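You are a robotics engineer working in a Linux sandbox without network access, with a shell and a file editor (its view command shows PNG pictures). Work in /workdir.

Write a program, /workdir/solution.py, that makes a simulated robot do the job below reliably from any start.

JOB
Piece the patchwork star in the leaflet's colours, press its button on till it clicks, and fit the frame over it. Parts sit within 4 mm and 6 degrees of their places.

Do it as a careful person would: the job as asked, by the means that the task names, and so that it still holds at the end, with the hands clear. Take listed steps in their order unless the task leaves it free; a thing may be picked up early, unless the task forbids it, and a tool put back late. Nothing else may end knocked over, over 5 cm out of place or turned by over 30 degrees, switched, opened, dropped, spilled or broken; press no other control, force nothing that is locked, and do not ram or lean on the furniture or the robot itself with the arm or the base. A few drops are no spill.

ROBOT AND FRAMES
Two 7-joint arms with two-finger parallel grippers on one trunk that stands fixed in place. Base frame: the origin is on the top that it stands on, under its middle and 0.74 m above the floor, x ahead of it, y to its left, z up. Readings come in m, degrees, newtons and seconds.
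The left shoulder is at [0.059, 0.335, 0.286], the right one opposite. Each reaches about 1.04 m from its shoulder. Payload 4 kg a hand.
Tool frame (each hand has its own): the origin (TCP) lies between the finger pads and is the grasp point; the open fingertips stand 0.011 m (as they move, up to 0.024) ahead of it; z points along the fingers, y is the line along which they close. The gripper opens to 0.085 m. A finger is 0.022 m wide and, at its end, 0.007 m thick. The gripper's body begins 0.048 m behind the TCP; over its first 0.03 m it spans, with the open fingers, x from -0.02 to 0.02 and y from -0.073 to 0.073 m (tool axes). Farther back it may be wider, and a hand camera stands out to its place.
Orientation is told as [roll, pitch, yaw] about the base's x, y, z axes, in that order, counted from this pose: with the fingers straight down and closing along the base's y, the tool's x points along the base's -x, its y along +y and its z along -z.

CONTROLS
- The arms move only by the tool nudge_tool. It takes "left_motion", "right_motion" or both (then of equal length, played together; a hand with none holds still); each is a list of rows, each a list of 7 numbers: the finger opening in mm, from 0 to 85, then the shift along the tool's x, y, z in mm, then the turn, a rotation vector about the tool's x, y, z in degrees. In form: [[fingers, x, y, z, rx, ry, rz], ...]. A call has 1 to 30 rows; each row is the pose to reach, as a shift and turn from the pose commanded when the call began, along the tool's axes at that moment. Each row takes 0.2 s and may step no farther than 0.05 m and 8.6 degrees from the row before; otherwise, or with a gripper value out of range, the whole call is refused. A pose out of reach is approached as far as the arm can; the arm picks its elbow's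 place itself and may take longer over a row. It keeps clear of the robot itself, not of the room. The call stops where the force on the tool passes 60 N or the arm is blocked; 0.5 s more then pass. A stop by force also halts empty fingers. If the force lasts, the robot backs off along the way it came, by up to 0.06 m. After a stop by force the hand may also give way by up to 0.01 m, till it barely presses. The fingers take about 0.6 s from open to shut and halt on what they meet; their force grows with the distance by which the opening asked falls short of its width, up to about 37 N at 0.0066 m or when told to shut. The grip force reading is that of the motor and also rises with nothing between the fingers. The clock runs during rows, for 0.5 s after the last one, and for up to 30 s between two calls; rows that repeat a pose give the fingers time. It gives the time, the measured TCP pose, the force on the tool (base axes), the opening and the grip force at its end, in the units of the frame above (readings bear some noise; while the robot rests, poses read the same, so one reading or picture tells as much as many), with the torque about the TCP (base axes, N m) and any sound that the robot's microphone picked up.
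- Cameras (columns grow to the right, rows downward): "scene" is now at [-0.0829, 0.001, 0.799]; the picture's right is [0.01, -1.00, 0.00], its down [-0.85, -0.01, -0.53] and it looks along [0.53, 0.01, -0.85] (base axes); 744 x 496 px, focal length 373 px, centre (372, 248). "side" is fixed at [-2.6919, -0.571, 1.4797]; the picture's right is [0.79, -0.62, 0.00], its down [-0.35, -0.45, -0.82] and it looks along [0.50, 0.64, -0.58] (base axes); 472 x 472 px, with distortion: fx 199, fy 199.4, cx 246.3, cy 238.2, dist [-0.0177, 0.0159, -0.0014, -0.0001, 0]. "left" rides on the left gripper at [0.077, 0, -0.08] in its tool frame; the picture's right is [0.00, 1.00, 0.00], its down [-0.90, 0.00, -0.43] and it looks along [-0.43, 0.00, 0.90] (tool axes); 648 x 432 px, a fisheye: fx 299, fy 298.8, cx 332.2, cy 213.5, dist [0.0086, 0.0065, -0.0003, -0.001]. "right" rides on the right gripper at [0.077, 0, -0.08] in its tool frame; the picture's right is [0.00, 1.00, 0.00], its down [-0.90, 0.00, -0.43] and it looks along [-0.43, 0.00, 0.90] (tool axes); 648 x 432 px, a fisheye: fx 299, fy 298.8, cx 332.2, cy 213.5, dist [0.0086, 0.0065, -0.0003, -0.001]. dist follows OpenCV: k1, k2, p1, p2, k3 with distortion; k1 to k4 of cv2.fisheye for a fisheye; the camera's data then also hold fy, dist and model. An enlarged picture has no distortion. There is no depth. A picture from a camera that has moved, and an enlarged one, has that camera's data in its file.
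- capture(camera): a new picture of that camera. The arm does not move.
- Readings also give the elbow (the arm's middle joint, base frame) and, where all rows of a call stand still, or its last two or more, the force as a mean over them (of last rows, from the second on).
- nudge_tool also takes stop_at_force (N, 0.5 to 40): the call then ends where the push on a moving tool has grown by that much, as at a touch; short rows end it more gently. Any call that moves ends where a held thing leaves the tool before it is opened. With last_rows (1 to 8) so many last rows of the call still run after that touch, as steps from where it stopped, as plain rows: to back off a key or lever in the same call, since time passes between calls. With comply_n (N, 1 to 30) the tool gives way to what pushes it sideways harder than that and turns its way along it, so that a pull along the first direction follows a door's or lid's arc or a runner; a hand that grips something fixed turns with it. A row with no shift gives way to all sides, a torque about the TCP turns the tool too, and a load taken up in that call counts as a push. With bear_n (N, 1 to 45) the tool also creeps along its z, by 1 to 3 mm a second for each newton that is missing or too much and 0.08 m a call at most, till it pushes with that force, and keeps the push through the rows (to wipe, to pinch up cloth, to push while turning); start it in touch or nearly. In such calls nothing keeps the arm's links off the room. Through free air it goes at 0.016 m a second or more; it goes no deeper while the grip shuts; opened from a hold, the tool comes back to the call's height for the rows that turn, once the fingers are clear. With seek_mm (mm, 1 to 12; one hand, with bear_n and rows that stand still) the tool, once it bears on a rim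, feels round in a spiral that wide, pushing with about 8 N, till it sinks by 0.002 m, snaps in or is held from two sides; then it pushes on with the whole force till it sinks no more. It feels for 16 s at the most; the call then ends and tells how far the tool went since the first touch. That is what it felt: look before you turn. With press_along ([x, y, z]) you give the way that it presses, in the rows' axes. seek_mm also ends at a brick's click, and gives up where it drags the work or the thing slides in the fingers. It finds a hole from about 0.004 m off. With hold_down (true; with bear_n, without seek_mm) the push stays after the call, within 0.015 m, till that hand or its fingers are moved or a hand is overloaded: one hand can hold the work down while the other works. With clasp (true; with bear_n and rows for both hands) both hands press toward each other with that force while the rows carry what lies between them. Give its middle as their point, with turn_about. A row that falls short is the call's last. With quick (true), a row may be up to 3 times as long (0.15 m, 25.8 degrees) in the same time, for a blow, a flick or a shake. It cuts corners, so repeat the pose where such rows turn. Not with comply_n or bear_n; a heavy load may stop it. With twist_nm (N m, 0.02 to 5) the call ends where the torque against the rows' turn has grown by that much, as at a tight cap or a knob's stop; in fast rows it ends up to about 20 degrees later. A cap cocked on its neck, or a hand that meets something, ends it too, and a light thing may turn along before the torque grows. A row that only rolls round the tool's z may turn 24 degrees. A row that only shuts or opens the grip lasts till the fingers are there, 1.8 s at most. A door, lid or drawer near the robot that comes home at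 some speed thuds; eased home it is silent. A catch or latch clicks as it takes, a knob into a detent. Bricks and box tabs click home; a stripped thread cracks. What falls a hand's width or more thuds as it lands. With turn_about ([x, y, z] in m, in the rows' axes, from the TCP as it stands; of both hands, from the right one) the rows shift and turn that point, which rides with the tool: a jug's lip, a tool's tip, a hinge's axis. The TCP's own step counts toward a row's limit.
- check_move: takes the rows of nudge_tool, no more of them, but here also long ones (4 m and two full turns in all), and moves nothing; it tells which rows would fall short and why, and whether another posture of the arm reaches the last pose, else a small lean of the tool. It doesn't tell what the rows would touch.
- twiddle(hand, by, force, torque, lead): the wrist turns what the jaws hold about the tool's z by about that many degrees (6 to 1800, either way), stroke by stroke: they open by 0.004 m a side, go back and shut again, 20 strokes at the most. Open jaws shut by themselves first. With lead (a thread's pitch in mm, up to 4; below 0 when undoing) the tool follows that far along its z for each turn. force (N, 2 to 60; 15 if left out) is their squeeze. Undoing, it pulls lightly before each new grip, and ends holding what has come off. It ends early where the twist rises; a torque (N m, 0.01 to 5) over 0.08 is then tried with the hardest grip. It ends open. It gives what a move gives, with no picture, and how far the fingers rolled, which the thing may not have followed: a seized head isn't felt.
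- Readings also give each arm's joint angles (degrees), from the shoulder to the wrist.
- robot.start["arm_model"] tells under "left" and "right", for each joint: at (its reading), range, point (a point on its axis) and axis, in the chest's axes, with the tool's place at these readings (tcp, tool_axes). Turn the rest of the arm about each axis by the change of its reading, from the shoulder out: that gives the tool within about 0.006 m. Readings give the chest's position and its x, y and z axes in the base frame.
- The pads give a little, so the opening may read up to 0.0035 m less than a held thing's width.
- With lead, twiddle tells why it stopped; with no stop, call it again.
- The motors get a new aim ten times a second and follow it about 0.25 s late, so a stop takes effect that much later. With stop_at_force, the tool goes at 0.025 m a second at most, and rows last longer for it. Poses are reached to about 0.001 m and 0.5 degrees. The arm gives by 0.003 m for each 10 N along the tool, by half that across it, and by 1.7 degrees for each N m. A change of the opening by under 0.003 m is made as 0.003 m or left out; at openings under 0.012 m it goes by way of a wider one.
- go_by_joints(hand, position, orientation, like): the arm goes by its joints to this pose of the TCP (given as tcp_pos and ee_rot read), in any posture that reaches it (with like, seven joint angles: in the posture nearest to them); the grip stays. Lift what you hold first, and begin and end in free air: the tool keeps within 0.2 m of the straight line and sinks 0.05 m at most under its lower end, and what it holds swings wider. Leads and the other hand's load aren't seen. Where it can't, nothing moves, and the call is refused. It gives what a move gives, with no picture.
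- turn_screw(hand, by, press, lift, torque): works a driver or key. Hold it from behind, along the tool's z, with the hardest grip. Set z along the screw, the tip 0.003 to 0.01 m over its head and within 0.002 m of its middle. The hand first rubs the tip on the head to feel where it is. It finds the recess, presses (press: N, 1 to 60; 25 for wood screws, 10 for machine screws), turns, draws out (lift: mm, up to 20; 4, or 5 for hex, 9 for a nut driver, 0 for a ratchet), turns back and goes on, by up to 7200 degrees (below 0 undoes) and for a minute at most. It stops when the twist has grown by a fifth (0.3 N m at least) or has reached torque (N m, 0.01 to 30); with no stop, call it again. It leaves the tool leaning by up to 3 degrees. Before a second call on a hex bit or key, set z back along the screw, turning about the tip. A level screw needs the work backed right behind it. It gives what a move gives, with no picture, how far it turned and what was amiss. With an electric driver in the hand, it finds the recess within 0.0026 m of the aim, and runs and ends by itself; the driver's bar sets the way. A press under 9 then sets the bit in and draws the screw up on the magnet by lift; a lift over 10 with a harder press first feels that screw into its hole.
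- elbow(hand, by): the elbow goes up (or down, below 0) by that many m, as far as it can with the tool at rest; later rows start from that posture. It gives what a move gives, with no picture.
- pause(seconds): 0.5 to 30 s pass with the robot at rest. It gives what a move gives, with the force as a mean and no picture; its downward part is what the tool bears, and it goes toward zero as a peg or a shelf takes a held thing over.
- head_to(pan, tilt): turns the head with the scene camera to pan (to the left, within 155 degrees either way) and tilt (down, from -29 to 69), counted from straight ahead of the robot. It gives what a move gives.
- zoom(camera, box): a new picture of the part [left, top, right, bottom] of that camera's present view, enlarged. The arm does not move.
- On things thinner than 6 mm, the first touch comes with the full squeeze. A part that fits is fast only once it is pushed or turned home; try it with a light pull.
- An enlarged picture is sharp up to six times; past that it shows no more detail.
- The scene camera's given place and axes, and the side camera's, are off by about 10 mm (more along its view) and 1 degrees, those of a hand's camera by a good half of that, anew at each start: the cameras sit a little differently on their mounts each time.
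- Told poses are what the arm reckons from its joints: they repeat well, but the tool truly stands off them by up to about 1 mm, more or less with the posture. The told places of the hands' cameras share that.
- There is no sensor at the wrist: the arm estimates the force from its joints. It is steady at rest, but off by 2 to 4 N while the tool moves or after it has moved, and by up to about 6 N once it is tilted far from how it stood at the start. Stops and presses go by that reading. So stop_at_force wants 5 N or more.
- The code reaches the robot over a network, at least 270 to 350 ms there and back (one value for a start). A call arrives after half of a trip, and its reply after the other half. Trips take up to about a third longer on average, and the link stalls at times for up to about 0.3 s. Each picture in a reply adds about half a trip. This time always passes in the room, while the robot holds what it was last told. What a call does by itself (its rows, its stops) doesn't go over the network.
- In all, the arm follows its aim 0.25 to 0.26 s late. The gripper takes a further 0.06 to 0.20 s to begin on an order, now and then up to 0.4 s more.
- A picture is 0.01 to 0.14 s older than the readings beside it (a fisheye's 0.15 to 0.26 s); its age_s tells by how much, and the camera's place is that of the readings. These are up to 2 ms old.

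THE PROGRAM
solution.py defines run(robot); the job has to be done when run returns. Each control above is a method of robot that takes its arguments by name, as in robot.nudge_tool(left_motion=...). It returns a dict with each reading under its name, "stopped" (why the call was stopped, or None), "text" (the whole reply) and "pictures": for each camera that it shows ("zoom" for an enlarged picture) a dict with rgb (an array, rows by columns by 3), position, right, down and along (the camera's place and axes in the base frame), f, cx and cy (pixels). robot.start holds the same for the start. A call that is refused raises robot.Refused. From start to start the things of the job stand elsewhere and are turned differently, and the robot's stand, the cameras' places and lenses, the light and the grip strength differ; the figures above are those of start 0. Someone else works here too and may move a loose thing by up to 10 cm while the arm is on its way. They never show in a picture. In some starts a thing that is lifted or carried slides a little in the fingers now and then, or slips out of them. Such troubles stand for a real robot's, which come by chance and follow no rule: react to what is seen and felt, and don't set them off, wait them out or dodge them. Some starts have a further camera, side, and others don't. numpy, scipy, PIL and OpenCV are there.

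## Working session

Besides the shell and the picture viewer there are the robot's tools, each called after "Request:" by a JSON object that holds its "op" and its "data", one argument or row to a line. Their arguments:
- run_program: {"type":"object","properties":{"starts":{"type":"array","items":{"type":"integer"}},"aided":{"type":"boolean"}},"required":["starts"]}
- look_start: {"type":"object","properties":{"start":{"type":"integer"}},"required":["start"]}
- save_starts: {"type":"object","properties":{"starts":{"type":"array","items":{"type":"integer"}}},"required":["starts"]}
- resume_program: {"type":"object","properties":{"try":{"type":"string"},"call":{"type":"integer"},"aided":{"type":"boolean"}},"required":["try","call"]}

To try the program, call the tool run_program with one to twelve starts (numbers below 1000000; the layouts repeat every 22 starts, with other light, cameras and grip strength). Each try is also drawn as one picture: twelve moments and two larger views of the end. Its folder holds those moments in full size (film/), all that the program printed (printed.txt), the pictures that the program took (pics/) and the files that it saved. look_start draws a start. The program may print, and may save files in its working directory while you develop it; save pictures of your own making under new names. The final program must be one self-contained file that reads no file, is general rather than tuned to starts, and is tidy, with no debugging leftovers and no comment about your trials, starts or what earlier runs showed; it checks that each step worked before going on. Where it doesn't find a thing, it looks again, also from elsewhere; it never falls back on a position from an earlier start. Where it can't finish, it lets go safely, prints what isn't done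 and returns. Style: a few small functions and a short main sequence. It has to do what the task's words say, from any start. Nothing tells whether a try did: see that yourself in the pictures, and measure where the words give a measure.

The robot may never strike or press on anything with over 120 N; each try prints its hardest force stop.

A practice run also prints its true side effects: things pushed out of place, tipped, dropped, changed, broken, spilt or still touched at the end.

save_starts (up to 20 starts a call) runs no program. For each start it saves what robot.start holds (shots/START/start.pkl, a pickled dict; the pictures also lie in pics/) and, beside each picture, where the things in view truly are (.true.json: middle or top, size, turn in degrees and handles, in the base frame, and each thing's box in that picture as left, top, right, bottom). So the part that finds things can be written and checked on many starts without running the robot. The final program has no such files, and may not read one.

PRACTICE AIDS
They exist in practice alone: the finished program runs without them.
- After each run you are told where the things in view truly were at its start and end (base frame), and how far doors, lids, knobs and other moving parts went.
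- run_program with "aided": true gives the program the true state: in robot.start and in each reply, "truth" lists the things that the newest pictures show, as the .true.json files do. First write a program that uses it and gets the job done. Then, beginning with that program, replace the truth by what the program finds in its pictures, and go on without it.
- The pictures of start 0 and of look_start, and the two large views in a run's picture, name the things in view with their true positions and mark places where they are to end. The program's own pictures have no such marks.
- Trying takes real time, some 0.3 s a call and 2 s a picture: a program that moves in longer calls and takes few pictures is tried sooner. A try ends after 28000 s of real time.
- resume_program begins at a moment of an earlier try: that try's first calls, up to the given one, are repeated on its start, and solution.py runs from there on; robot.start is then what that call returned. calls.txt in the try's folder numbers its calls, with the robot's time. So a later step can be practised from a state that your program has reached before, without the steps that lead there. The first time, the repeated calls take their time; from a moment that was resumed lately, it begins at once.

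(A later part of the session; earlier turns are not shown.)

View /workdir/tmp/m0.png

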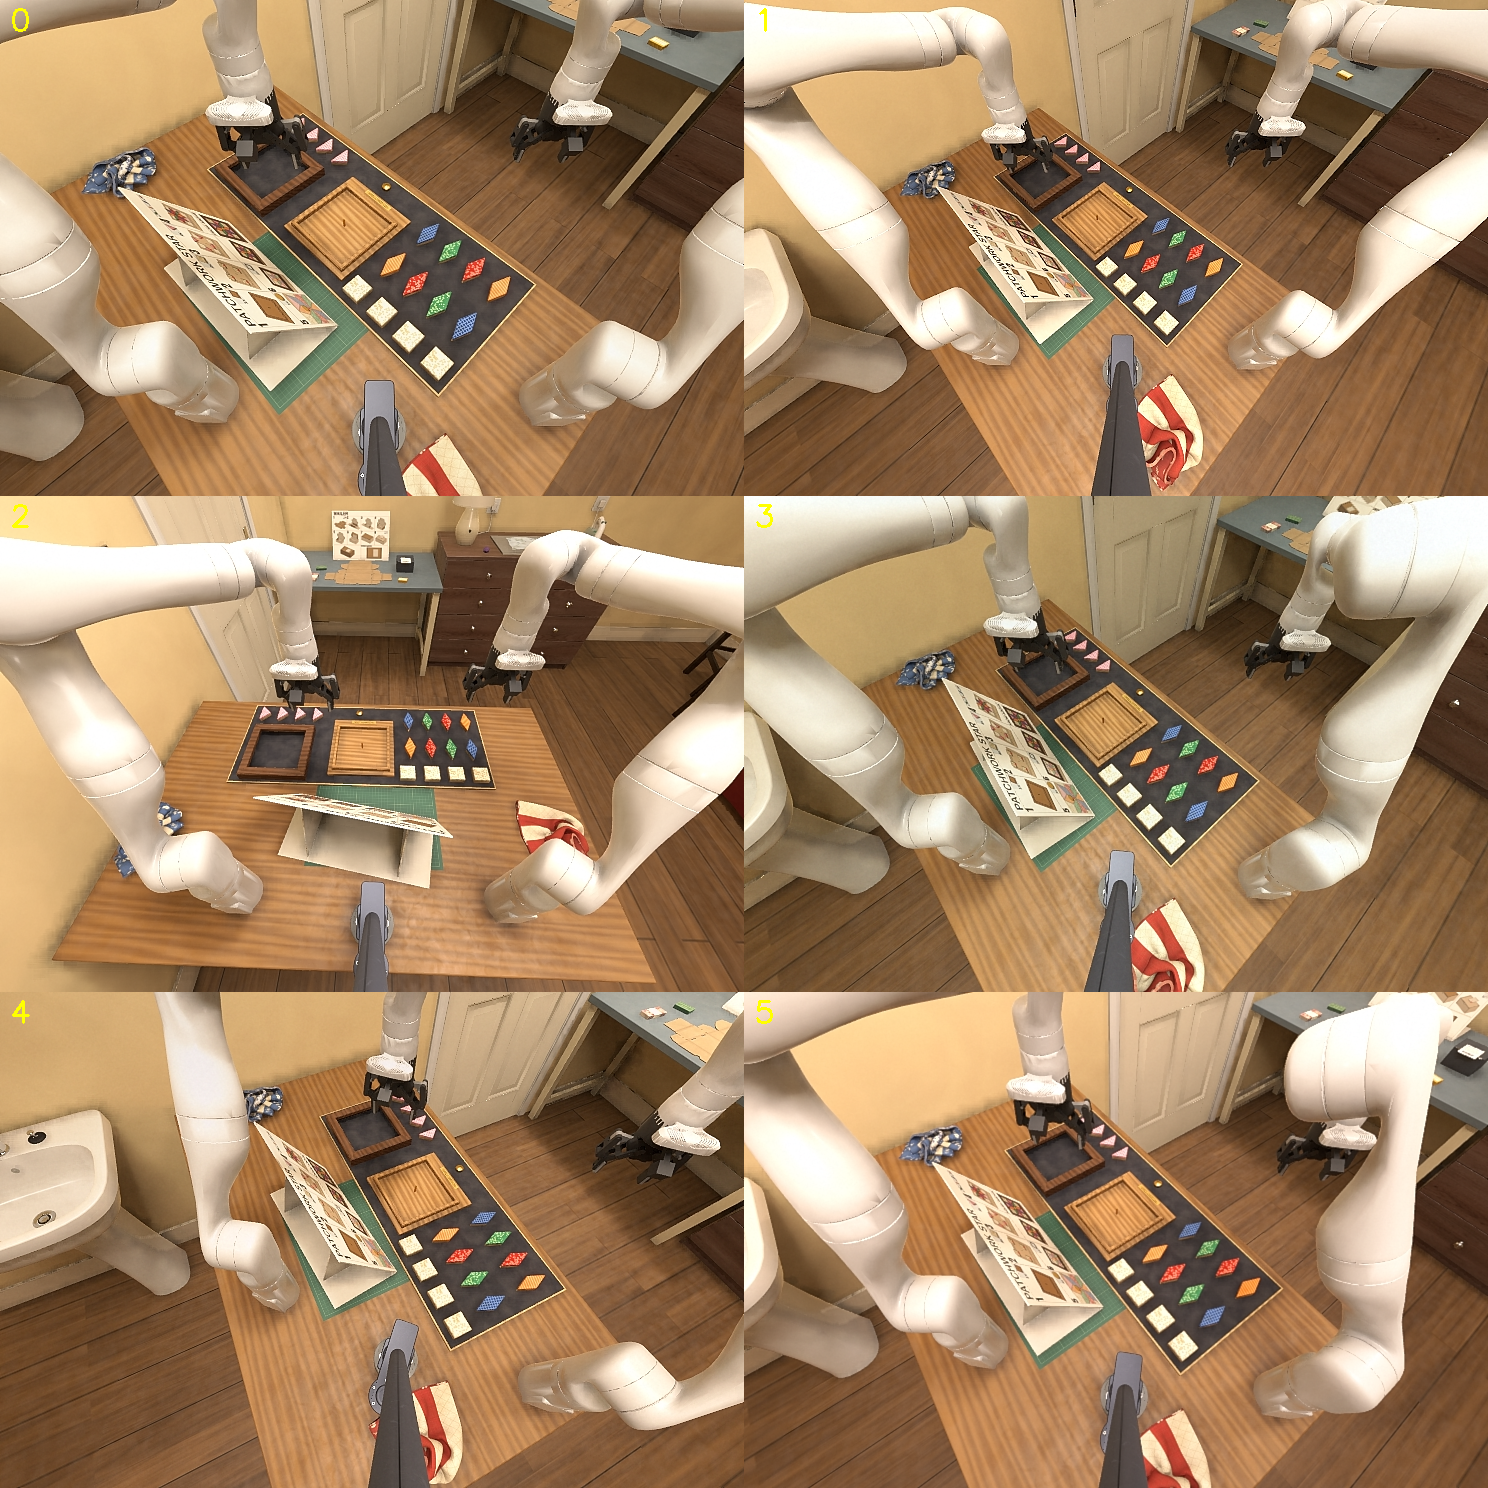

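```bash
cd /workdir; cat > dev/tr.py <<'E'
import pickle,cv2,numpy as np,os,json
def load(s): return pickle.load(open(f'shots/{s}/start.pkl','rb'))
ss=[s for s in range(40) if os.path.exists(f'shots/{s}/start.pkl')]
for s in ss:
    d=load(s)
    th={}
    for c in d['pictures']:
        for t in json.load(open(f'shots/{s}/pics/000_{c}.true.json'))['things']:
            th[(t['name'],tuple(t['centre']))]=t
    T=list(th.values())
    yaw=np.radians([t['yaw'] for t in T if 'square' in t['name']][0])
    R=np.array([[np.cos(yaw),-np.sin(yaw)],[np.sin(yaw),np.cos(yaw)]])
    P=np.array([t['centre'][:2] for t in T]); m=P.mean(0)
    L=(P-m)@R
    o=np.lexsort((np.round(L[:,0],2),np.round(L[:,1],2)))
    print(s,np.round(m,3),round(np.degrees(yaw)),' '.join(f"{T[i]['name'][0]}{L[i,0]*1000:.0f},{L[i,1]*1000:.0f}" for i in o) if s<5 else ''.join(T[i]['name'][0] for i in o), d['head pan, tilt'], d['pictures']['scene']['f'],d['pictures']['left']['f'],d['pictures']['left']['rgb'].shape, d['left_tcp_pos'],d['right_tcp_pos'],d['left_ee_rot'])
E
python3 dev/tr.py; python3 -c "
import cv2,numpy as np
a=[cv2.resize(cv2.imread(f'/workdir/tmp/m{i}.png'),None,fx=.45,fy=.45,interpolation=cv2.INTER_AREA) for i in (1,2,3)]
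cv2.imwrite('/workdir/tmp/mm.png',np.hstack(a))"
```

```text
0 [ 0.415 -0.043] 45 p316,-108 p384,-108 p452,-108 p520,-108 o-248,-84 r-176,-84 g-104,-84 b-32,-84 b-247,44 g-175,44 r-105,44 o-32,44 c-258,149 c-178,148 c-98,149 c-18,148 [0.7, 57.9] 373.3 299.0 (432, 648, 3) [0.4145, 0.2012, 0.3111] [0.4993, -0.3352, 0.2443] [-0.1, 0.0, 0.1]
1 [ 0.415 -0.043] 45 p316,-108 p384,-108 p452,-108 p520,-108 o-248,-84 r-176,-84 g-104,-84 b-32,-84 b-247,44 g-175,44 r-105,44 o-32,44 c-258,149 c-178,148 c-98,149 c-18,148 [0.9, 58.8] 285.8 299.0 (432, 648, 3) [0.4788, 0.2573, 0.2577] [0.499, -0.336, 0.2581] [0.1, -0.1, -0.1]
2 [ 0.574 -0.087] 90 p316,-108 p384,-108 p452,-108 p520,-108 o-248,-84 r-176,-84 g-104,-84 b-32,-84 b-248,44 g-176,44 r-104,44 o-32,44 c-258,149 c-178,149 c-98,149 c-18,149 [1.8, 51.9] 279.1 299.0 (432, 648, 3) [0.4292, 0.165, 0.3137] [0.4651, -0.2807, 0.321] [0.0, 0.0, -0.1]
3 [ 0.415 -0.043] 45 p316,-108 p384,-108 p452,-108 p520,-108 o-248,-84 r-176,-84 g-104,-84 b-32,-84 b-247,44 g-175,44 r-105,44 o-32,44 c-258,149 c-178,148 c-98,149 c-18,148 [5.5, 57.8] 311.9 299.0 (432, 648, 3) [0.4069, 0.2141, 0.322] [0.4994, -0.335, 0.2443] [0.0, 0.0, 0.0]
4 [ 0.415 -0.043] 45 p316,-108 p384,-108 p452,-108 p520,-108 o-248,-84 r-176,-84 g-104,-84 b-32,-84 b-247,44 g-175,44 r-105,44 o-32,44 c-258,149 c-178,148 c-98,149 c-18,148 [19.7, 63.4] 306.9 299.0 (432, 648, 3) [0.5119, 0.1838, 0.2607] [0.4985, -0.3351, 0.2612] [0.0, 0.0, 0.0]
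5 [ 0.415 -0.043] 45 pppporgbbgrocccc [8.9, 58.8] 333.2 299.0 (432, 648, 3) [0.4133, 0.2008, 0.3377] [0.499, -0.3352, 0.2446] [0.0, 0.0, 0.0]
6 [ 0.415 -0.043] 45 pppporgbbgrocccc [4.0, 57.7] 374.3 299.0 (432, 648, 3) [0.4266, 0.1711, 0.2491] [0.4992, -0.3352, 0.2444] [0.0, 0.0, 0.0]
7 [ 0.415 -0.043] 45 pppporgbbgrocccc [1.0, 57.7] 339.1 299.0 (432, 648, 3) [0.4207, 0.1857, 0.3246] [0.4993, -0.3353, 0.2451] [0.0, 0.0, 0.0]
8 [ 0.574 -0.087] 90 pppporgbbgrocccc [10.9, 43.0] 368.3 299.0 (432, 648, 3) [0.4204, 0.1865, 0.3409] [0.4991, -0.3355, 0.244] [0.0, -0.1, 0.0]
9 [ 0.415 -0.043] 45 pppporgbbgrocccc [0.1, 57.0] 334.7 299.0 (432, 648, 3) [0.5064, 0.1961, 0.2862] [0.4988, -0.3356, 0.2863] [0.1, 0.0, 0.0]
10 [ 0.415 -0.043] 45 pppporgbbgrocccc [3.1, 58.1] 303.8 299.0 (432, 648, 3) [0.4239, 0.1794, 0.3188] [0.4989, -0.3355, 0.2443] [0.0, 0.0, 0.2]
11 [ 0.415 -0.043] 45 pppporgbbgrocccc [2.4, 57.6] 369.6 299.0 (432, 648, 3) [0.4301, 0.1606, 0.2897] [0.4149, -0.1987, 0.353] [0.0, 0.0, -0.1]
12 [ 0.415 -0.043] 45 pppporgbbgrocccc [5.5, 58.3] 291.9 299.0 (432, 648, 3) [0.4019, 0.2232, 0.2805] [0.4989, -0.3359, 0.2804] [0.0, -0.1, 0.0]
13 [ 0.415 -0.043] 45 pppporgbbgrocccc [-9.6, 53.6] 280.7 299.0 (432, 648, 3) [0.4925, 0.2301, 0.2741] [0.4352, -0.1484, 0.2958] [0.0, 0.0, 0.0]
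14 [ 0.415 -0.043] 45 pppporgbbgrocccc [2.7, 57.9] 376.2 299.0 (432, 648, 3) [0.4285, 0.1674, 0.3505] [0.4993, -0.3358, 0.244] [0.0, 0.0, 0.0]
15 [ 0.415 -0.043] 45 pppporgbbgrocccc [13.6, 55.4] 358.2 299.0 (432, 648, 3) [0.4115, 0.2068, 0.3367] [0.4985, -0.335, 0.2441] [0.0, 0.0, 0.1]
16 [ 0.415 -0.043] 45 pppporgbbgrocccc [-1.3, 60.4] 314.5 299.0 (432, 648, 3) [0.4286, 0.1668, 0.3083] [0.4993, -0.3352, 0.2442] [0.0, 0.0, 0.0]
18 [ 0.415 -0.043] 45 pppporgbbgrocccc [-4.1, 60.4] 374.8 299.0 (432, 648, 3) [0.4267, 0.1726, 0.2836] [0.4989, -0.3352, 0.2442] [-0.1, -0.1, 0.1]
19 [ 0.574 -0.187] 90 pppporgbbgrocccc [6.7, 41.3] 337.6 299.0 (432, 648, 3) [0.5365, 0.0845, 0.3394] [0.4525, -0.3013, 0.3279] [0.0, 0.0, -0.1]
20 [ 0.415 -0.043] 45 pppporgbbgrocccc [-7.7, 56.6] 330.4 299.0 (432, 648, 3) [0.4218, 0.1823, 0.3093] [0.4991, -0.3355, 0.2444] [0.0, 0.0, 0.0]
21 [ 0.415 -0.043] 45 pppporgbbgrocccc [-4.5, 59.7] 301.5 299.0 (432, 648, 3) [0.4174, 0.1929, 0.2902] [0.4985, -0.3353, 0.244] [0.0, 0.0, 0.0]
22 [ 0.415 -0.043] 45 pppporgbbgrocccc [-8.2, 63.4] 354.9 299.0 (432, 648, 3) [0.4971, 0.2181, 0.2899] [0.4992, -0.3355, 0.2901] [0.0, 0.1, -0.2]
23 [ 0.415 -0.043] 45 pppporgbbgrocccc [16.1, 64.4] 290.3 299.0 (432, 648, 3) [0.4982, 0.2173, 0.2901] [0.4989, -0.3351, 0.2445] [-0.1, 0.0, 0.1]
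24 [ 0.574 -0.087] 90 pppporgbbgrocccc [4.6, 51.6] 299.8 299.0 (432, 648, 3) [0.4428, 0.1245, 0.279] [0.4225, -0.1815, 0.3376] [-0.1, 0.0, -0.1]
25 [ 0.415 -0.043] 45 pppporgbbgrocccc [-0.1, 57.7] 302.2 299.0 (432, 648, 3) [0.4197, 0.1876, 0.2884] [0.4993, -0.3349, 0.2445] [0.0, -0.1, 0.0]
26 [ 0.415 -0.043] 45 pppporgbbgrocccc [17.5, 57.0] 292.5 299.0 (432, 648, 3) [0.4838, 0.2485, 0.2512] [0.4991, -0.3348, 0.2442] [0.1, 0.0, -0.2]
27 [ 0.415 -0.043] 45 pppporgbbgrocccc [6.9, 58.4] 281.3 299.0 (432, 648, 3) [0.3997, 0.2278, 0.3026] [0.4993, -0.3356, 0.245] [-0.1, 0.1, 0.1]
28 [ 0.415 -0.043] 45 pppporgbbgrocccc [-0.1, 54.6] 340.4 299.0 (432, 648, 3) [0.4796, 0.2556, 0.2803] [0.4993, -0.3363, 0.2808] [0.0, -0.1, 0.0]
29 [ 0.415 -0.043] 45 pppporgbbgrocccc [1.5, 57.6] 350.5 299.0 (432, 648, 3) [0.4165, 0.1939, 0.2651] [0.4993, -0.3354, 0.2452] [0.1, -0.1, -0.3]
30 [ 0.574 -0.087] 90 pppporgbbgrocccc [3.7, 51.3] 311.2 299.0 (432, 648, 3) [0.434, 0.1522, 0.2922] [0.499, -0.3349, 0.2441] [0.0, 0.0, 0.0]
31 [ 0.415 -0.043] 45 pppporgbbgrocccc [0.1, 57.9] 366.2 299.0 (432, 648, 3) [0.4872, 0.2425, 0.2526] [0.4992, -0.3357, 0.2442] [-0.1, -0.1, 0.1]
32 [ 0.415 -0.043] 45 pppporgbbgrocccc [-6.7, 58.7] 315.2 299.0 (432, 648, 3) [0.4772, 0.2603, 0.2629] [0.4988, -0.3349, 0.2627] [0.1, 0.0, 0.0]
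33 [ 0.415 -0.043] 45 pppporgbbgrocccc [0.4, 58.0] 335.4 299.0 (432, 648, 3) [0.4749, 0.2642, 0.2728] [0.4344, -0.15, 0.3374] [0.0, 0.0, 0.0]
34 [ 0.415 -0.043] 45 pppporgbbgrocccc [0.1, 57.9] 367.1 299.0 (432, 648, 3) [0.4307, 0.1601, 0.2491] [0.499, -0.3356, 0.2494] [-0.1, 0.1, 0.0]
35 [ 0.415 -0.043] 45 pppporgbbgrocccc [7.2, 58.5] 311.5 299.0 (432, 648, 3) [0.4949, 0.2246, 0.299] [0.4404, -0.1329, 0.2557] [-0.1, -0.1, 0.0]
38 [ 0.415 -0.043] 45 pppporgbbgrocccc [5.2, 57.8] 383.8 299.0 (432, 648, 3) [0.415, 0.198, 0.2721] [0.4988, -0.3356, 0.2443] [0.0, 0.0, 0.0]
39 [ 0.415 -0.043] 45 pppporgbbgrocccc [2.6, 57.5] 347.9 299.0 (432, 648, 3) [0.4283, 0.1687, 0.3088] [0.4989, -0.3352, 0.3081] [-0.1, -0.1, 0.1]
```

View /workdir/tmp/mm.png

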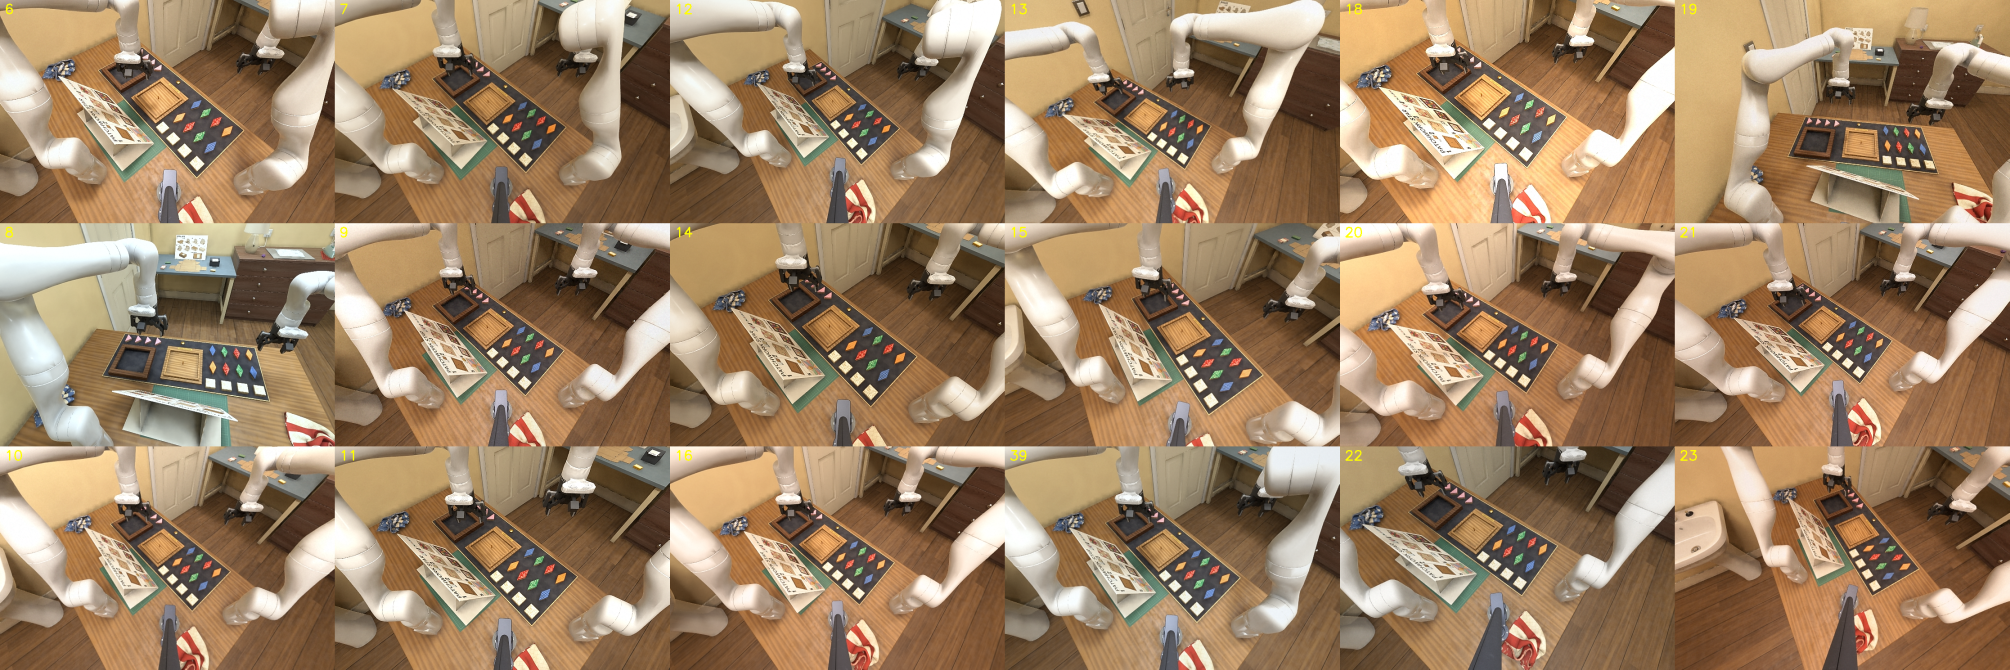

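```bash
cd /workdir; cat > dev/lib0.py <<'E'
import numpy as np, cv2, pickle
from scipy.spatial.transform import Rotation as Rot
R0=np.diag([-1.,1.,-1.])
def ori(yaw,pitch=0,roll=0): return Rot.from_euler('xyz',[roll,pitch,yaw],degrees=True).as_matrix()@R0
class Arm:
    def __init__(s,robot,side):
        s.robot=robot; s.side=side; s.read(robot.start); s.gap=round(robot.start[side+'_finger_gap']*1000); s.gap=min(s.gap,85); s.p,s.R=s.mp.copy(),s.mR.copy()
    def read(s,r):
        s.last=r; s.mp=np.array(r[s.side+'_tcp_pos']); s.mR=Rot.from_euler('xyz',r[s.side+'_ee_rot'],degrees=True).as_matrix()@R0
    def rows(s,p,R,gap,step=.04,astep=8):
        d=s.R.T@(np.array(p)-s.p); rv=Rot.from_matrix(s.R.T@R).as_rotvec(degrees=True)
        n=int(max(1,np.ceil(np.linalg.norm(d)/step),np.ceil(np.linalg.norm(rv)/astep)))
        return [[float(gap),*map(float,d*1000*k/n),*map(float,rv*k/n)] for k in range(1,n+1)]
    def move(s,p=None,R=None,gap=None,step=.04,hold=0,**kw):
        p=s.p if p is None else np.array(p,float); R=s.R if R is None else R
        if gap is not None: s.gap=gap
        rows=s.rows(p,R,s.gap,step); rows+= [rows[-1]]*hold
        r=s.robot.nudge_tool(**{s.side+'_motion':rows},**kw); s.read(r)
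        if r['stopped'] or kw.get('bear_n') or np.linalg.norm(s.mp-p)>.01: s.p,s.R=s.mp.copy(),s.mR.copy()
        else: s.p,s.R=p,R
        print(s.side,'t',r['time'],'want',np.round(p,4),'got',s.mp,r[s.side+'_ee_rot'],'F',r[s.side+'_force'],'gap',r[s.side+'_finger_gap'],r[s.side+'_grasp_force'],'q',r[s.side+'_joint angles'],r['stopped'])
        return r
E
cat dev/lib0.py > solution.py; cat >> solution.py <<'E'
def run(robot):
    L=Arm(robot,'left'); Rr=Arm(robot,'right')
    r=L.move([.52,.12,.25],ori(135,-25))
    print(r['text']); print(r.keys(), r['pictures'].keys())
    z=robot.zoom(camera='left',box=[130,60,530,330]); print(z['text']); print({k:(v.shape if k=='rgb' else v) for k,v in z['pictures']['zoom'].items()})
    z=robot.zoom(camera='scene',box=[200,130,420,290]); print(z['text']); print({k:(v.shape if k=='rgb' else v) for k,v in z['pictures']['zoom'].items()})
    r=L.move([.50,.09,.15],ori(135))
    z=robot.capture(camera='left');print(z['text'])
    z=robot.zoom(camera='left',box=[130,60,530,330])
    r=L.move([.50,.09,.15],ori(45))
    z=robot.zoom(camera='left',box=[130,60,530,330])
    print(z.get('truth'))
E
```

```text
(no output)
```

Request:
{"op": "run_program", "data": {
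  "starts": [0],
  "aided": true
}}

```text
start 0: the program ran to its end; ended at 11 s after 8 calls; force stops 0; side effects: none; picture: runs/004_start0/film.png
truly, at the start (base frame, m): cream square patch middle [0.127, -0.12, 0.019], turned 45.0 degrees; cream square patch middle [0.184, -0.064, 0.019], turned 45.0 degrees; cream square patch middle [0.24, -0.007, 0.019], turned 45.0 degrees; cream square patch middle [0.297, 0.049, 0.019], turned 45.0 degrees; pink triangle patch middle [0.715, 0.104, 0.019], turned 45.0 degrees; pink triangle patch middle [0.763, 0.152, 0.019], turned 45.0 degrees; pink triangle patch middle [0.811, 0.2, 0.019], turned 45.0 degrees; pink triangle patch middle [0.859, 0.248, 0.019], turned 45.0 degrees; red diamond patch middle [0.35, -0.227, 0.019], turned 135.0 degrees; blue diamond patch middle [0.209, -0.187, 0.019], turned 135.0 degrees; orange diamond patch middle [0.361, -0.035, 0.019], turned 135.0 degrees; green diamond patch middle [0.401, -0.176, 0.019], turned 135.0 degrees; red diamond patch middle [0.31, -0.086, 0.019], turned 135.0 degrees; blue diamond patch middle [0.452, -0.125, 0.019], turned 135.0 degrees; orange diamond patch middle [0.299, -0.278, 0.019], turned 135.0 degrees; green diamond patch middle [0.26, -0.136, 0.019], turned 135.0 degrees
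truly, at the end (base frame, m): cream square patch middle [0.127, -0.12, 0.019], turned 45.0 degrees; cream square patch middle [0.184, -0.064, 0.019], turned 45.0 degrees; cream square patch middle [0.24, -0.007, 0.019], turned 45.0 degrees; cream square patch middle [0.297, 0.049, 0.019], turned 45.0 degrees; pink triangle patch middle [0.715, 0.104, 0.019], turned 45.0 degrees; pink triangle patch middle [0.763, 0.152, 0.019], turned 45.0 degrees; pink triangle patch middle [0.811, 0.2, 0.019], turned 45.0 degrees; pink triangle patch middle [0.859, 0.248, 0.019], turned 45.0 degrees; red diamond patch middle [0.35, -0.227, 0.019], turned 135.0 degrees; blue diamond patch middle [0.209, -0.187, 0.019], turned 135.0 degrees; orange diamond patch middle [0.361, -0.035, 0.019], turned 135.0 degrees; green diamond patch middle [0.401, -0.176, 0.019], turned 135.0 degrees; red diamond patch middle [0.31, -0.086, 0.019], turned 135.0 degrees; blue diamond patch middle [0.452, -0.125, 0.019], turned 135.0 degrees; orange diamond patch middle [0.299, -0.278, 0.019], turned 135.0 degrees; green diamond patch middle [0.26, -0.136, 0.019], turned 135.0 degrees
0, 45.1] F [0.6, -1.5, -0.3] gap 0.0852 0.1 q [-2.2, 47.2, -56.0, 87.6, 41.2, 67.5, 73.5] None
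[{'name': 'cream square patch', 'centre': [0.127, -0.12, 0.019], 'size': [0.049, 0.049, 0.02], 'yaw': 45.0, 'tilt': 0, 'foot_top_z': [0.009, 0.029]}, {'name': 'cream square patch', 'centre': [0.184, -0.064, 0.019], 'size': [0.049, 0.049, 0.02], 'yaw': 45.0, 'tilt': 0, 'foot_top_z': [0.009, 0.029]}, {'name': 'cream square patch', 'centre': [0.24, -0.007, 0.019], 'size': [0.049, 0.049, 0.02], 'yaw': 45.0, 'tilt': 0, 'foot_top_z': [0.009, 0.029]}, {'name': 'cream square patch', 'centre': [0.297, 0.049, 0.019], 'size': [0.049, 0.049, 0.02], 'yaw': 45.0, 'tilt': 0, 'foot_top_z': [0.009, 0.029]}, {'name': 'pink triangle patch', 'centre': [0.715, 0.104, 0.019], 'size': [0.034, 0.064, 0.02], 'yaw': 45.0, 'tilt': 0, 'foot_top_z': [0.009, 0.029]}, {'name': 'pink triangle patch', 'centre': [0.763, 0.152, 0.019], 'size': [0.034, 0.064, 0.02], 'yaw': 45.0, 'tilt': 0, 'foot_top_z': [0.009, 0.029]}, {'name': 'pink triangle patch', 'centre': [0.811, 0.2, 0.019], 'size': [0.034, 0.064, 0.02], 'yaw': 45.0, 'tilt': 0, 'foot_top_z': [0.009, 0.029]}, {'name': 'pink triangle patch', 'centre': [0.859, 0.248, 0.019], 'size': [0.034, 0.064, 0.02], 'yaw': 45.0, 'tilt': 0, 'foot_top_z': [0.009, 0.029]}, {'name': 'red diamond patch', 'centre': [0.35, -0.227, 0.019], 'size': [0.084, 0.037, 0.02], 'yaw': 135.0, 'tilt': 0, 'foot_top_z': [0.009, 0.029]}, {'name': 'blue diamond patch', 'centre': [0.209, -0.187, 0.019], 'size': [0.084, 0.037, 0.02], 'yaw': 135.0, 'tilt': 0, 'foot_top_z': [0.009, 0.029]}, {'name': 'orange diamond patch', 'centre': [0.361, -0.035, 0.019], 'size': [0.084, 0.037, 0.02], 'yaw': 135.0, 'tilt': 0, 'foot_top_z': [0.009, 0.029]}, {'name': 'green diamond patch', 'centre': [0.401, -0.176, 0.019], 'size': [0.084, 0.037, 0.02], 'yaw': 135.0, 'tilt': 0, 'foot_top_z': [0.009, 0.029]},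 {'name': 'red diamond patch', 'centre': [0.31, -0.086, 0.019], 'size': [0.084, 0.037, 0.02], 'yaw': 135.0, 'tilt': 0, 'foot_top_z': [0.009, 0.029]}, {'name': 'blue diamond patch', 'centre': [0.452, -0.125, 0.019], 'size': [0.084, 0.037, 0.02], 'yaw': 135.0, 'tilt': 0, 'foot_top_z': [0.009, 0.029]}, {'name': 'orange diamond patch', 'centre': [0.299, -0.278, 0.019], 'size': [0.084, 0.037, 0.02], 'yaw': 135.0, 'tilt': 0, 'foot_top_z': [0.009, 0.029]}, {'name': 'green diamond patch', 'centre': [0.26, -0.136, 0.019], 'size': [0.084, 0.037, 0.02], 'yaw': 135.0, 'tilt': 0, 'foot_top_z': [0.009, 0.029]}]
```

```bash
cd /workdir/runs/004_start0; ls . pics film; cat calls.txt | cut -c1-200; head -c 5000 printed.txt | cut -c1-500
```

```text
.:
calls.txt
film
film.png
pics
printed.txt
solution.py

film:
00_0s.png
01_0s.png
02_5s.png
03_5s.png
04_5s.png
05_5s.png
06_11s.png
07_11s.png
08_11s.png
09_11s.png
10_11s.png
11_11s.png

pics:
000_left.json
000_left.png
000_right.json
000_right.png
000_scene.json
000_scene.png
000_side.json
000_side.png
002_zoom.json
002_zoom.png
003_zoom.json
003_zoom.png
006_left.json
006_left.png
007_zoom.json
007_zoom.png
010_zoom.json
010_zoom.png
1 4.3 s nudge_tool
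2 4.6 s zoom
3 5.0 s zoom
4 6.8 s nudge_tool
5 7.1 s capture
6 7.5 s zoom
7 10.8 s nudge_tool
8 11.2 s zoom
left t 4.3 want [0.52 0.12 0.25] got [0.52   0.1199 0.2505] [0.0, -25.2, 135.0] F [-1.0, -0.3, 0.9] gap 0.0852 0.0 q [27.0, 49.3, -4.5, 46.3, 10.0, 108.8, 15.5] None
time: 4.3
left_tcp_pos: [0.52, 0.1199, 0.2505]
left_ee_rot: [0.0, -25.2, 135.0]
left_force: [-1.0, -0.3, 0.9]
left_moment: [0.09, -0.14, -0.1]
left_finger_gap: 0.0852
left_grasp_force: 0.0
left_joint angles: [27.0, 49.3, -4.5, 46.3, 10.0, 108.8, 15.5]
left_elbow: [0.3459, 0.1901, 0.5609]
right_tcp_pos: [0.4993, -0.3351, 0.2444]
right_ee_rot: [0.0, -0.1, 0.0]
right_force: [0.0, 0.0, 0.0]
right_moment: [0.01, 0.01, 0.0]
right_finger_gap: 0.0852
right_grasp_force: 0.1
right_joint angles: [-30.6, 27.4, -44.7, 91.4, 20.2, 69.5, 162.0]
right_elbow: [0.2201, -0.433, 0.6611]
left joints allow a turn about the tool's z of: [180.0, -210.0]
chest position: [0.0, -0.0, 0.2858]
chest axes: [[1.0, 0.0, 0.0], [0.0, 1.0, 0.0], [0.0, 0.0, 1.0]]
head pan, tilt: [0.7, 57.9]
dict_keys(['stopped', 'text', 'time', 'left_tcp_pos', 'left_ee_rot', 'left_force', 'left_moment', 'left_finger_gap', 'left_grasp_force', 'left_joint angles', 'left_elbow', 'right_tcp_pos', 'right_ee_rot', 'right_force', 'right_moment', 'right_finger_gap', 'right_grasp_force', 'right_joint angles', 'right_elbow', "left joints allow a turn about the tool's z of", 'chest position', 'chest axes', 'head pan, tilt', 'truth', 'pictures']) dict_keys([])
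1.23 times; it has an f, cx and cy of its own
{'position': array([0.593 , 0.0469, 0.2896]), 'right': array([-7.082e-01, -7.061e-01,  7.000e-04]), 'down': array([-0.4465,  0.4487,  0.7742]), 'along': array([-0.5469,  0.5479, -0.633 ]), 'f': 369.2, 'cx': 328.9, 'cy': 358.5, 'age_s': 0.214, 'rgb': (648, 648, 3)}
3.10 times; it has an f, cx and cy of its own
{'position': array([-0.0829,  0.001 ,  0.799 ]), 'right': array([ 0.0124, -0.9999,  0.    ]), 'down': array([-0.847 , -0.0105, -0.5314]), 'along': array([ 0.5314,  0.0066, -0.8471]), 'f': 1157.1, 'cx': 564.2, 'cy': 365.8, 'age_s': 0.014, 'rgb': (496, 744, 3)}
left t 6.8 want [0.5  0.09 0.15] got [0.5    0.09   0.1503] [-0.2, 0.0, 134.9] F [-0.1, -1.8, 2.5] gap 0.0852 0.1 q [8.3, 39.3, -33.9, 88.0, 24.2, 60.1, -3.3] None
taken
left t 10.8 want [0.5  0.09 0.15] got [0.5002 0.0905 0.1499] [-0.1, 0.0, 45.1] F [0.6, -1.5, -0.3] gap 0.0852 0.1 q [-2.2, 47.2, -56.0, 87.6, 41.2, 67.5, 73.5] None
[{'name': 'cream square patch', 'centre': [0.127, -0.12, 0.019], 'size': [0.049, 0.049, 0.02], 'yaw': 45.0, 'tilt': 0, 'foot_top_z': [0.009, 0.029]}, {'name': 'cream square patch', 'centre': [0.184, -0.064, 0.019], 'size': [0.049, 0.049, 0.02], 'yaw': 45.0, 'tilt': 0, 'foot_top_z': [0.009, 0.029]}, {'name': 'cream square patch', 'centre': [0.24, -0.007, 0.019], 'size': [0.049, 0.049, 0.02], 'yaw': 45.0, 'tilt': 0, 'foot_top_z': [0.009, 0.029]}, {'name': 'cream square patch', 'centre': [0.297, 0.
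```

View /workdir/runs/004_start0/pics/002_zoom.png

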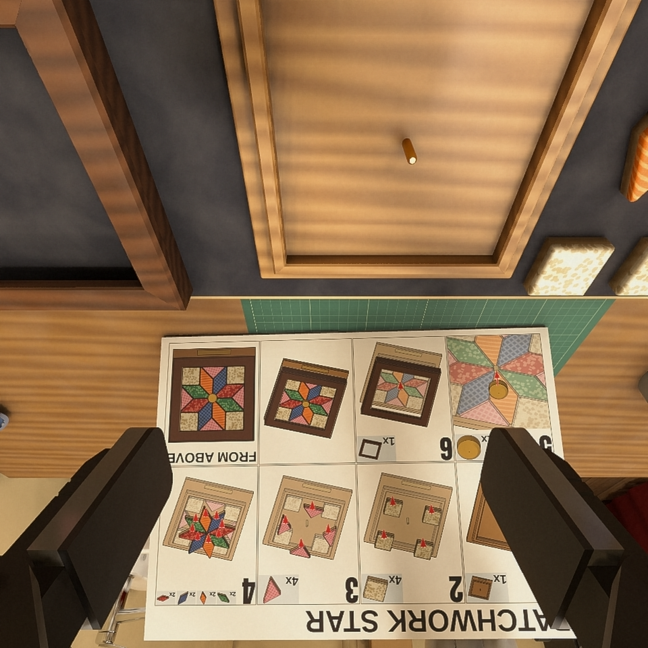

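View /workdir/runs/004_start0/pics/003_zoom.png

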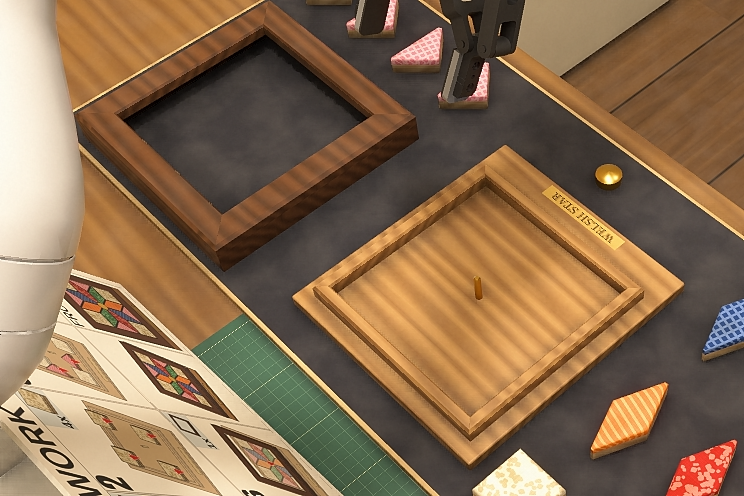

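View /workdir/runs/004_start0/pics/007_zoom.png

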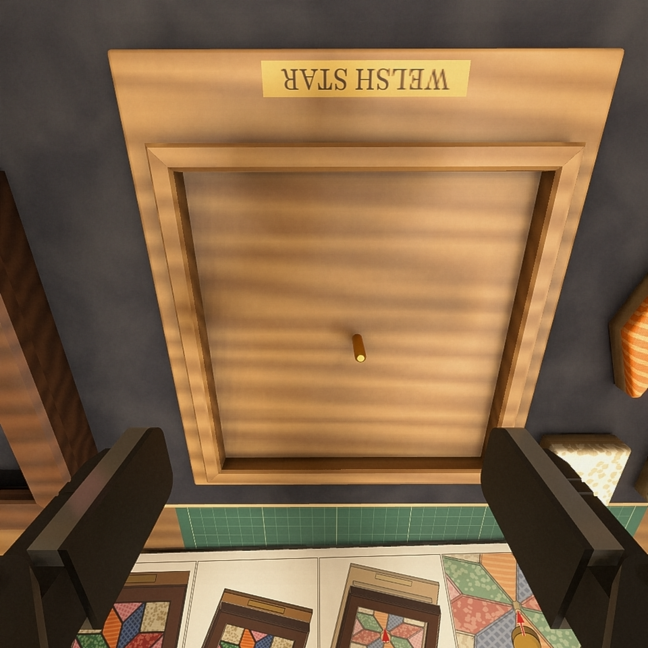

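View /workdir/runs/004_start0/film.png

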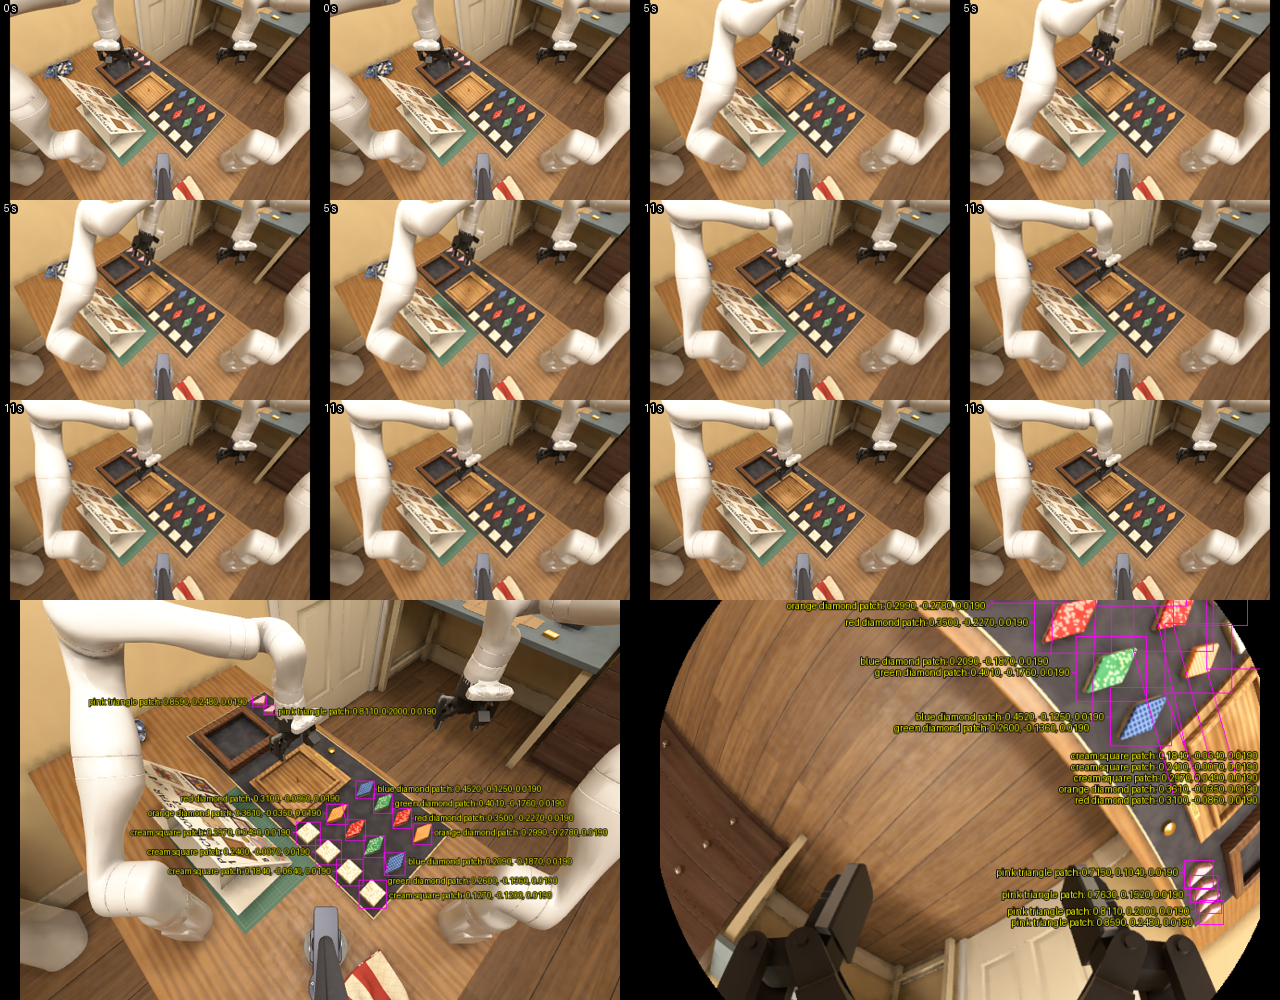

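```bash
cd /workdir; cat >> dev/lib0.py <<'E'
def project(cam,P):
    P=np.atleast_2d(P)-cam['position']
    x,y,z=P@cam['right'],P@cam['down'],P@cam['along']
    if cam.get('model')=='fisheye':
        r=np.hypot(x,y); th=np.arctan2(r,z); k=cam['dist']
        td=th*(1+k[0]*th**2+k[1]*th**4+k[2]*th**6+k[3]*th**8)/np.maximum(r,1e-9)
        return np.c_[cam['cx']+cam['f']*x*td,cam['cy']+cam['fy']*y*td]
    return np.c_[cam['cx']+cam['f']*x/z,cam['cy']+cam['f']*y/z]
def handcam(a):
    c=dict(a.robot.start['pictures'][a.side])
    c['position']=a.mp+a.mR@[.077,0,-.08]; c['right']=a.mR@[0,1,0]; c['down']=a.mR@[-.9026,0,-.4305]; c['along']=a.mR@[-.4305,0,.9026]
    return c
def zoom_at(a,P,half):
    u,v=project(handcam(a),np.array(P))[0]
    z=a.robot.zoom(camera=a.side,box=[int(u-half),int(v-half),int(u+half),int(v+half)])
    c=z['pictures']['zoom']; print('zoom',int(u),int(v),half,z['text'],c['f'],c['cx'],c['cy'],c['rgb'].shape,c['along'])
    return c
E
cat dev/lib0.py > solution.py; cat >> solution.py <<'E'
def run(robot):
    L=Arm(robot,'left'); Rr=Arm(robot,'right')
    r=L.move([.50,.14,.22],ori(135,-45))
    for box in ([160,150,340,330],[320,150,500,330],[160,250,340,430],[320,250,500,430]):
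        z=robot.zoom(camera='left',box=box); c=z['pictures']['zoom']; print(z['text'],c['f'],c['cx'],c['cy'],c['along'],c['right'])
    r=L.move([.50,.09,.12],ori(-45))
    zoom_at(L,[.6,-.02,.01],30)
    zoom_at(L,[.49,.085,.03],30)
    r=L.move([.57,.01,.08],ori(-45,-30))
    robot.capture(camera='left')
    zoom_at(L,[.6,-.02,.01],40)
    r=L.move([.68,.07,.08],ori(45,-30))
    robot.capture(camera='left')
    zoom_at(L,[0.715, 0.104, 0.019],80)
    r=L.move([.56,.16,.09],ori(45,-30))
    robot.capture(camera='left')
    zoom_at(L,[0.72, 0.33, 0.019],80)
    r=L.move([.45,.045,.08],ori(45,-30))
    zoom_at(L,[.49,.085,.03],50)
    zoom_at(L,[.49,.2,.03],50)
    r=L.move([.5,.3,.3],ori(0))
    r=Rr.move([.36,-.22,.08],ori(45,-30))
    zoom_at(Rr,[0.401, -0.176, 0.019],90)
E
```

```text
(no output)
```

Request:
{"op": "run_program", "data": {
  "starts": [0],
  "aided": true
}}

```text
start 0: the program ran to its end; ended at 33 s after 23 calls; force stops 0; side effects: none; picture: runs/005_start0/film.png
truly, at the start (base frame, m): cream square patch middle [0.127, -0.12, 0.019], turned 45.0 degrees; cream square patch middle [0.184, -0.064, 0.019], turned 45.0 degrees; cream square patch middle [0.24, -0.007, 0.019], turned 45.0 degrees; cream square patch middle [0.297, 0.049, 0.019], turned 45.0 degrees; pink triangle patch middle [0.715, 0.104, 0.019], turned 45.0 degrees; pink triangle patch middle [0.763, 0.152, 0.019], turned 45.0 degrees; pink triangle patch middle [0.811, 0.2, 0.019], turned 45.0 degrees; pink triangle patch middle [0.859, 0.248, 0.019], turned 45.0 degrees; red diamond patch middle [0.35, -0.227, 0.019], turned 135.0 degrees; blue diamond patch middle [0.209, -0.187, 0.019], turned 135.0 degrees; orange diamond patch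 middle [0.361, -0.035, 0.019], turned 135.0 degrees; green diamond patch middle [0.401, -0.176, 0.019], turned 135.0 degrees; red diamond patch middle [0.31, -0.086, 0.019], turned 135.0 degrees; blue diamond patch middle [0.452, -0.125, 0.019], turned 135.0 degrees; orange diamond patch middle [0.299, -0.278, 0.019], turned 135.0 degrees; green diamond patch middle [0.26, -0.136, 0.019], turned 135.0 degrees
truly, at the end (base frame, m): cream square patch middle [0.127, -0.12, 0.019], turned 45.0 degrees; cream square patch middle [0.184, -0.064, 0.019], turned 45.0 degrees; cream square patch middle [0.24, -0.007, 0.019], turned 45.0 degrees; cream square patch middle [0.297, 0.049, 0.019], turned 45.0 degrees; pink triangle patch middle [0.715, 0.104, 0.019], turned 45.0 degrees; pink triangle patch middle [0.763, 0.152, 0.019], turned 45.0 degrees; pink triangle patch middle [0.811, 0.2, 0.019], turned 45.0 degrees; pink triangle patch middle [0.859, 0.248, 0.019], turned 45.0 degrees; red diamond patch middle [0.35, -0.227, 0.019], turned 135.0 degrees; blue diamond patch middle [0.209, -0.187, 0.019], turned 135.0 degrees; orange diamond patch middle [0.361, -0.035, 0.019], turned 135.0 degrees; green diamond patch middle [0.401, -0.176, 0.019], turned 135.0 degrees; red diamond patch middle [0.31, -0.086, 0.019], turned 135.0 degrees; blue diamond patch middle [0.452, -0.125, 0.019], turned 135.0 degrees; orange diamond patch middle [0.299, -0.278, 0.019], turned 135.0 degrees; green diamond patch middle [0.26, -0.136, 0.019], turned 135.0 degrees
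63  0.0803]
3.07 times; it has an f, cx and cy of its own 916.8 39.2 223.1 [-0.5241  0.7653 -0.3736] [-0.8403 -0.5362  0.0802]
2.42 times; it has an f, cx and cy of its own 723.7 605.2 -89.1 [-0.5241  0.7653 -0.3737] [-0.8403 -0.5362  0.0802]
2.44 times; it has an f, cx and cy of its own 730.7 56.1 -89.9 [-0.5241  0.7653 -0.3736] [-0.8403 -0.5362  0.0802]
left t 11.2 want [0.5  0.09 0.12] got [0.5005 0.0893 0.1215] [-0.2, -0.2, -45.0] F [0.6, -2.6, -0.5] gap 0.0852 0.1 q [6.5, 42.7, -37.0, 89.8, 28.8, 57.2, 173.0] None
zoom 325 338 30 8.08 times; it has an f, cx and cy of its own 2417.3 388.6 -760.5 (648, 648, 3) [ 0.3031 -0.3084 -0.9017]
zoom 315 199 30 8.08 times; it has an f, cx and cy of its own 2417.3 465.3 443.2 (648, 648, 3) [ 0.3036 -0.3078 -0.9017]
left t 13.8 want [0.57 0.01 0.08] got [0.5702 0.0099 0.0801] [-0.3, -29.9, -44.9] F [0.3, -1.5, 1.0] gap 0.0852 0.0 q [6.7, 45.6, -32.1, 103.6, 63.7, 13.4, 140.4] None
zoom 332 215 40 7.99 times; it has an f, cx and cy of its own 2389.4 325.5 311.6 (648, 648, 3) [ 0.5807 -0.5846 -0.5667]
left t 17.9 want [0.68 0.07 0.08] got [0.6807 0.0694 0.0808] [-0.4, -29.5, 45.3] F [0.0, -2.5, 0.5] gap 0.0852 0.0 q [35.3, 58.3, -0.7, 61.7, 34.9, 59.7, 81.3] None
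zoom 333 233 80 3.81 times; it has an f, cx and cy of its own 1138.5 320.3 242.0 (648, 648, 3) [ 0.5834  0.577  -0.5718]
left t 21.1 want [0.56 0.16 0.09] got [0.5614 0.1587 0.0899] [-0.4, -29.6, 45.1] F [-0.8, -1.9, 0.6] gap 0.0852 0.0 q [37.5, 41.5, 3.5, 98.6, 42.0, 42.2, 67.7] None
zoom 340 308 80 3.43 times; it has an f, cx and cy of its own 1026.5 291.0 -50.2 (648, 648, 3) [ 0.5835  0.5767 -0.5717]
left t 24.3 want [0.45  0.045 0.08 ] got [0.4513 0.0444 0.0817] [-0.3, -29.9, 45.0] F [0.9, -2.3, -1.4] gap 0.0852 0.0 q [54.8, 42.8, 0.8, 98.2, 38.7, 50.9, 52.8] None
zoom 335 253 50 6.24 times; it has an f, cx and cy of its own 1864.3 305.5 66.1 (648, 648, 3) [ 0.5847  0.5798 -0.5674]
zoom 427 294 50 5.26 times; it has an f, cx and cy of its own 1573.1 -238.4 -156.9 (648, 648, 3) [ 0.5847  0.58   -0.5673]
left t 28.7 want [0.5 0.3 0.3] got [0.501  0.3007 0.2996] [-0.2, 0.1, -0.1] F [-0.9, -1.8, 0.1] gap 0.0852 0.0 q [-37.2, 35.9, -72.6, 83.2, 34.0, 85.5, 145.5] None
right t 32.1 want [ 0.36 -0.22  0.08] got [ 0.3792 -0.2357  0.103 ] [1.9, -25.8, 38.3] F [1.7, -0.2, -1.6] gap 0.0852 0.0 q [-23.4, 22.0, -30.0, 144.8, 51.6, -6.9, 163.5] None
zoom 376 217 90 3.25 times; it has an f, cx and cy of its own 972.7 160.9 310.6 (648, 648, 3) [ 0.5941  0.5066 -0.6248]
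```

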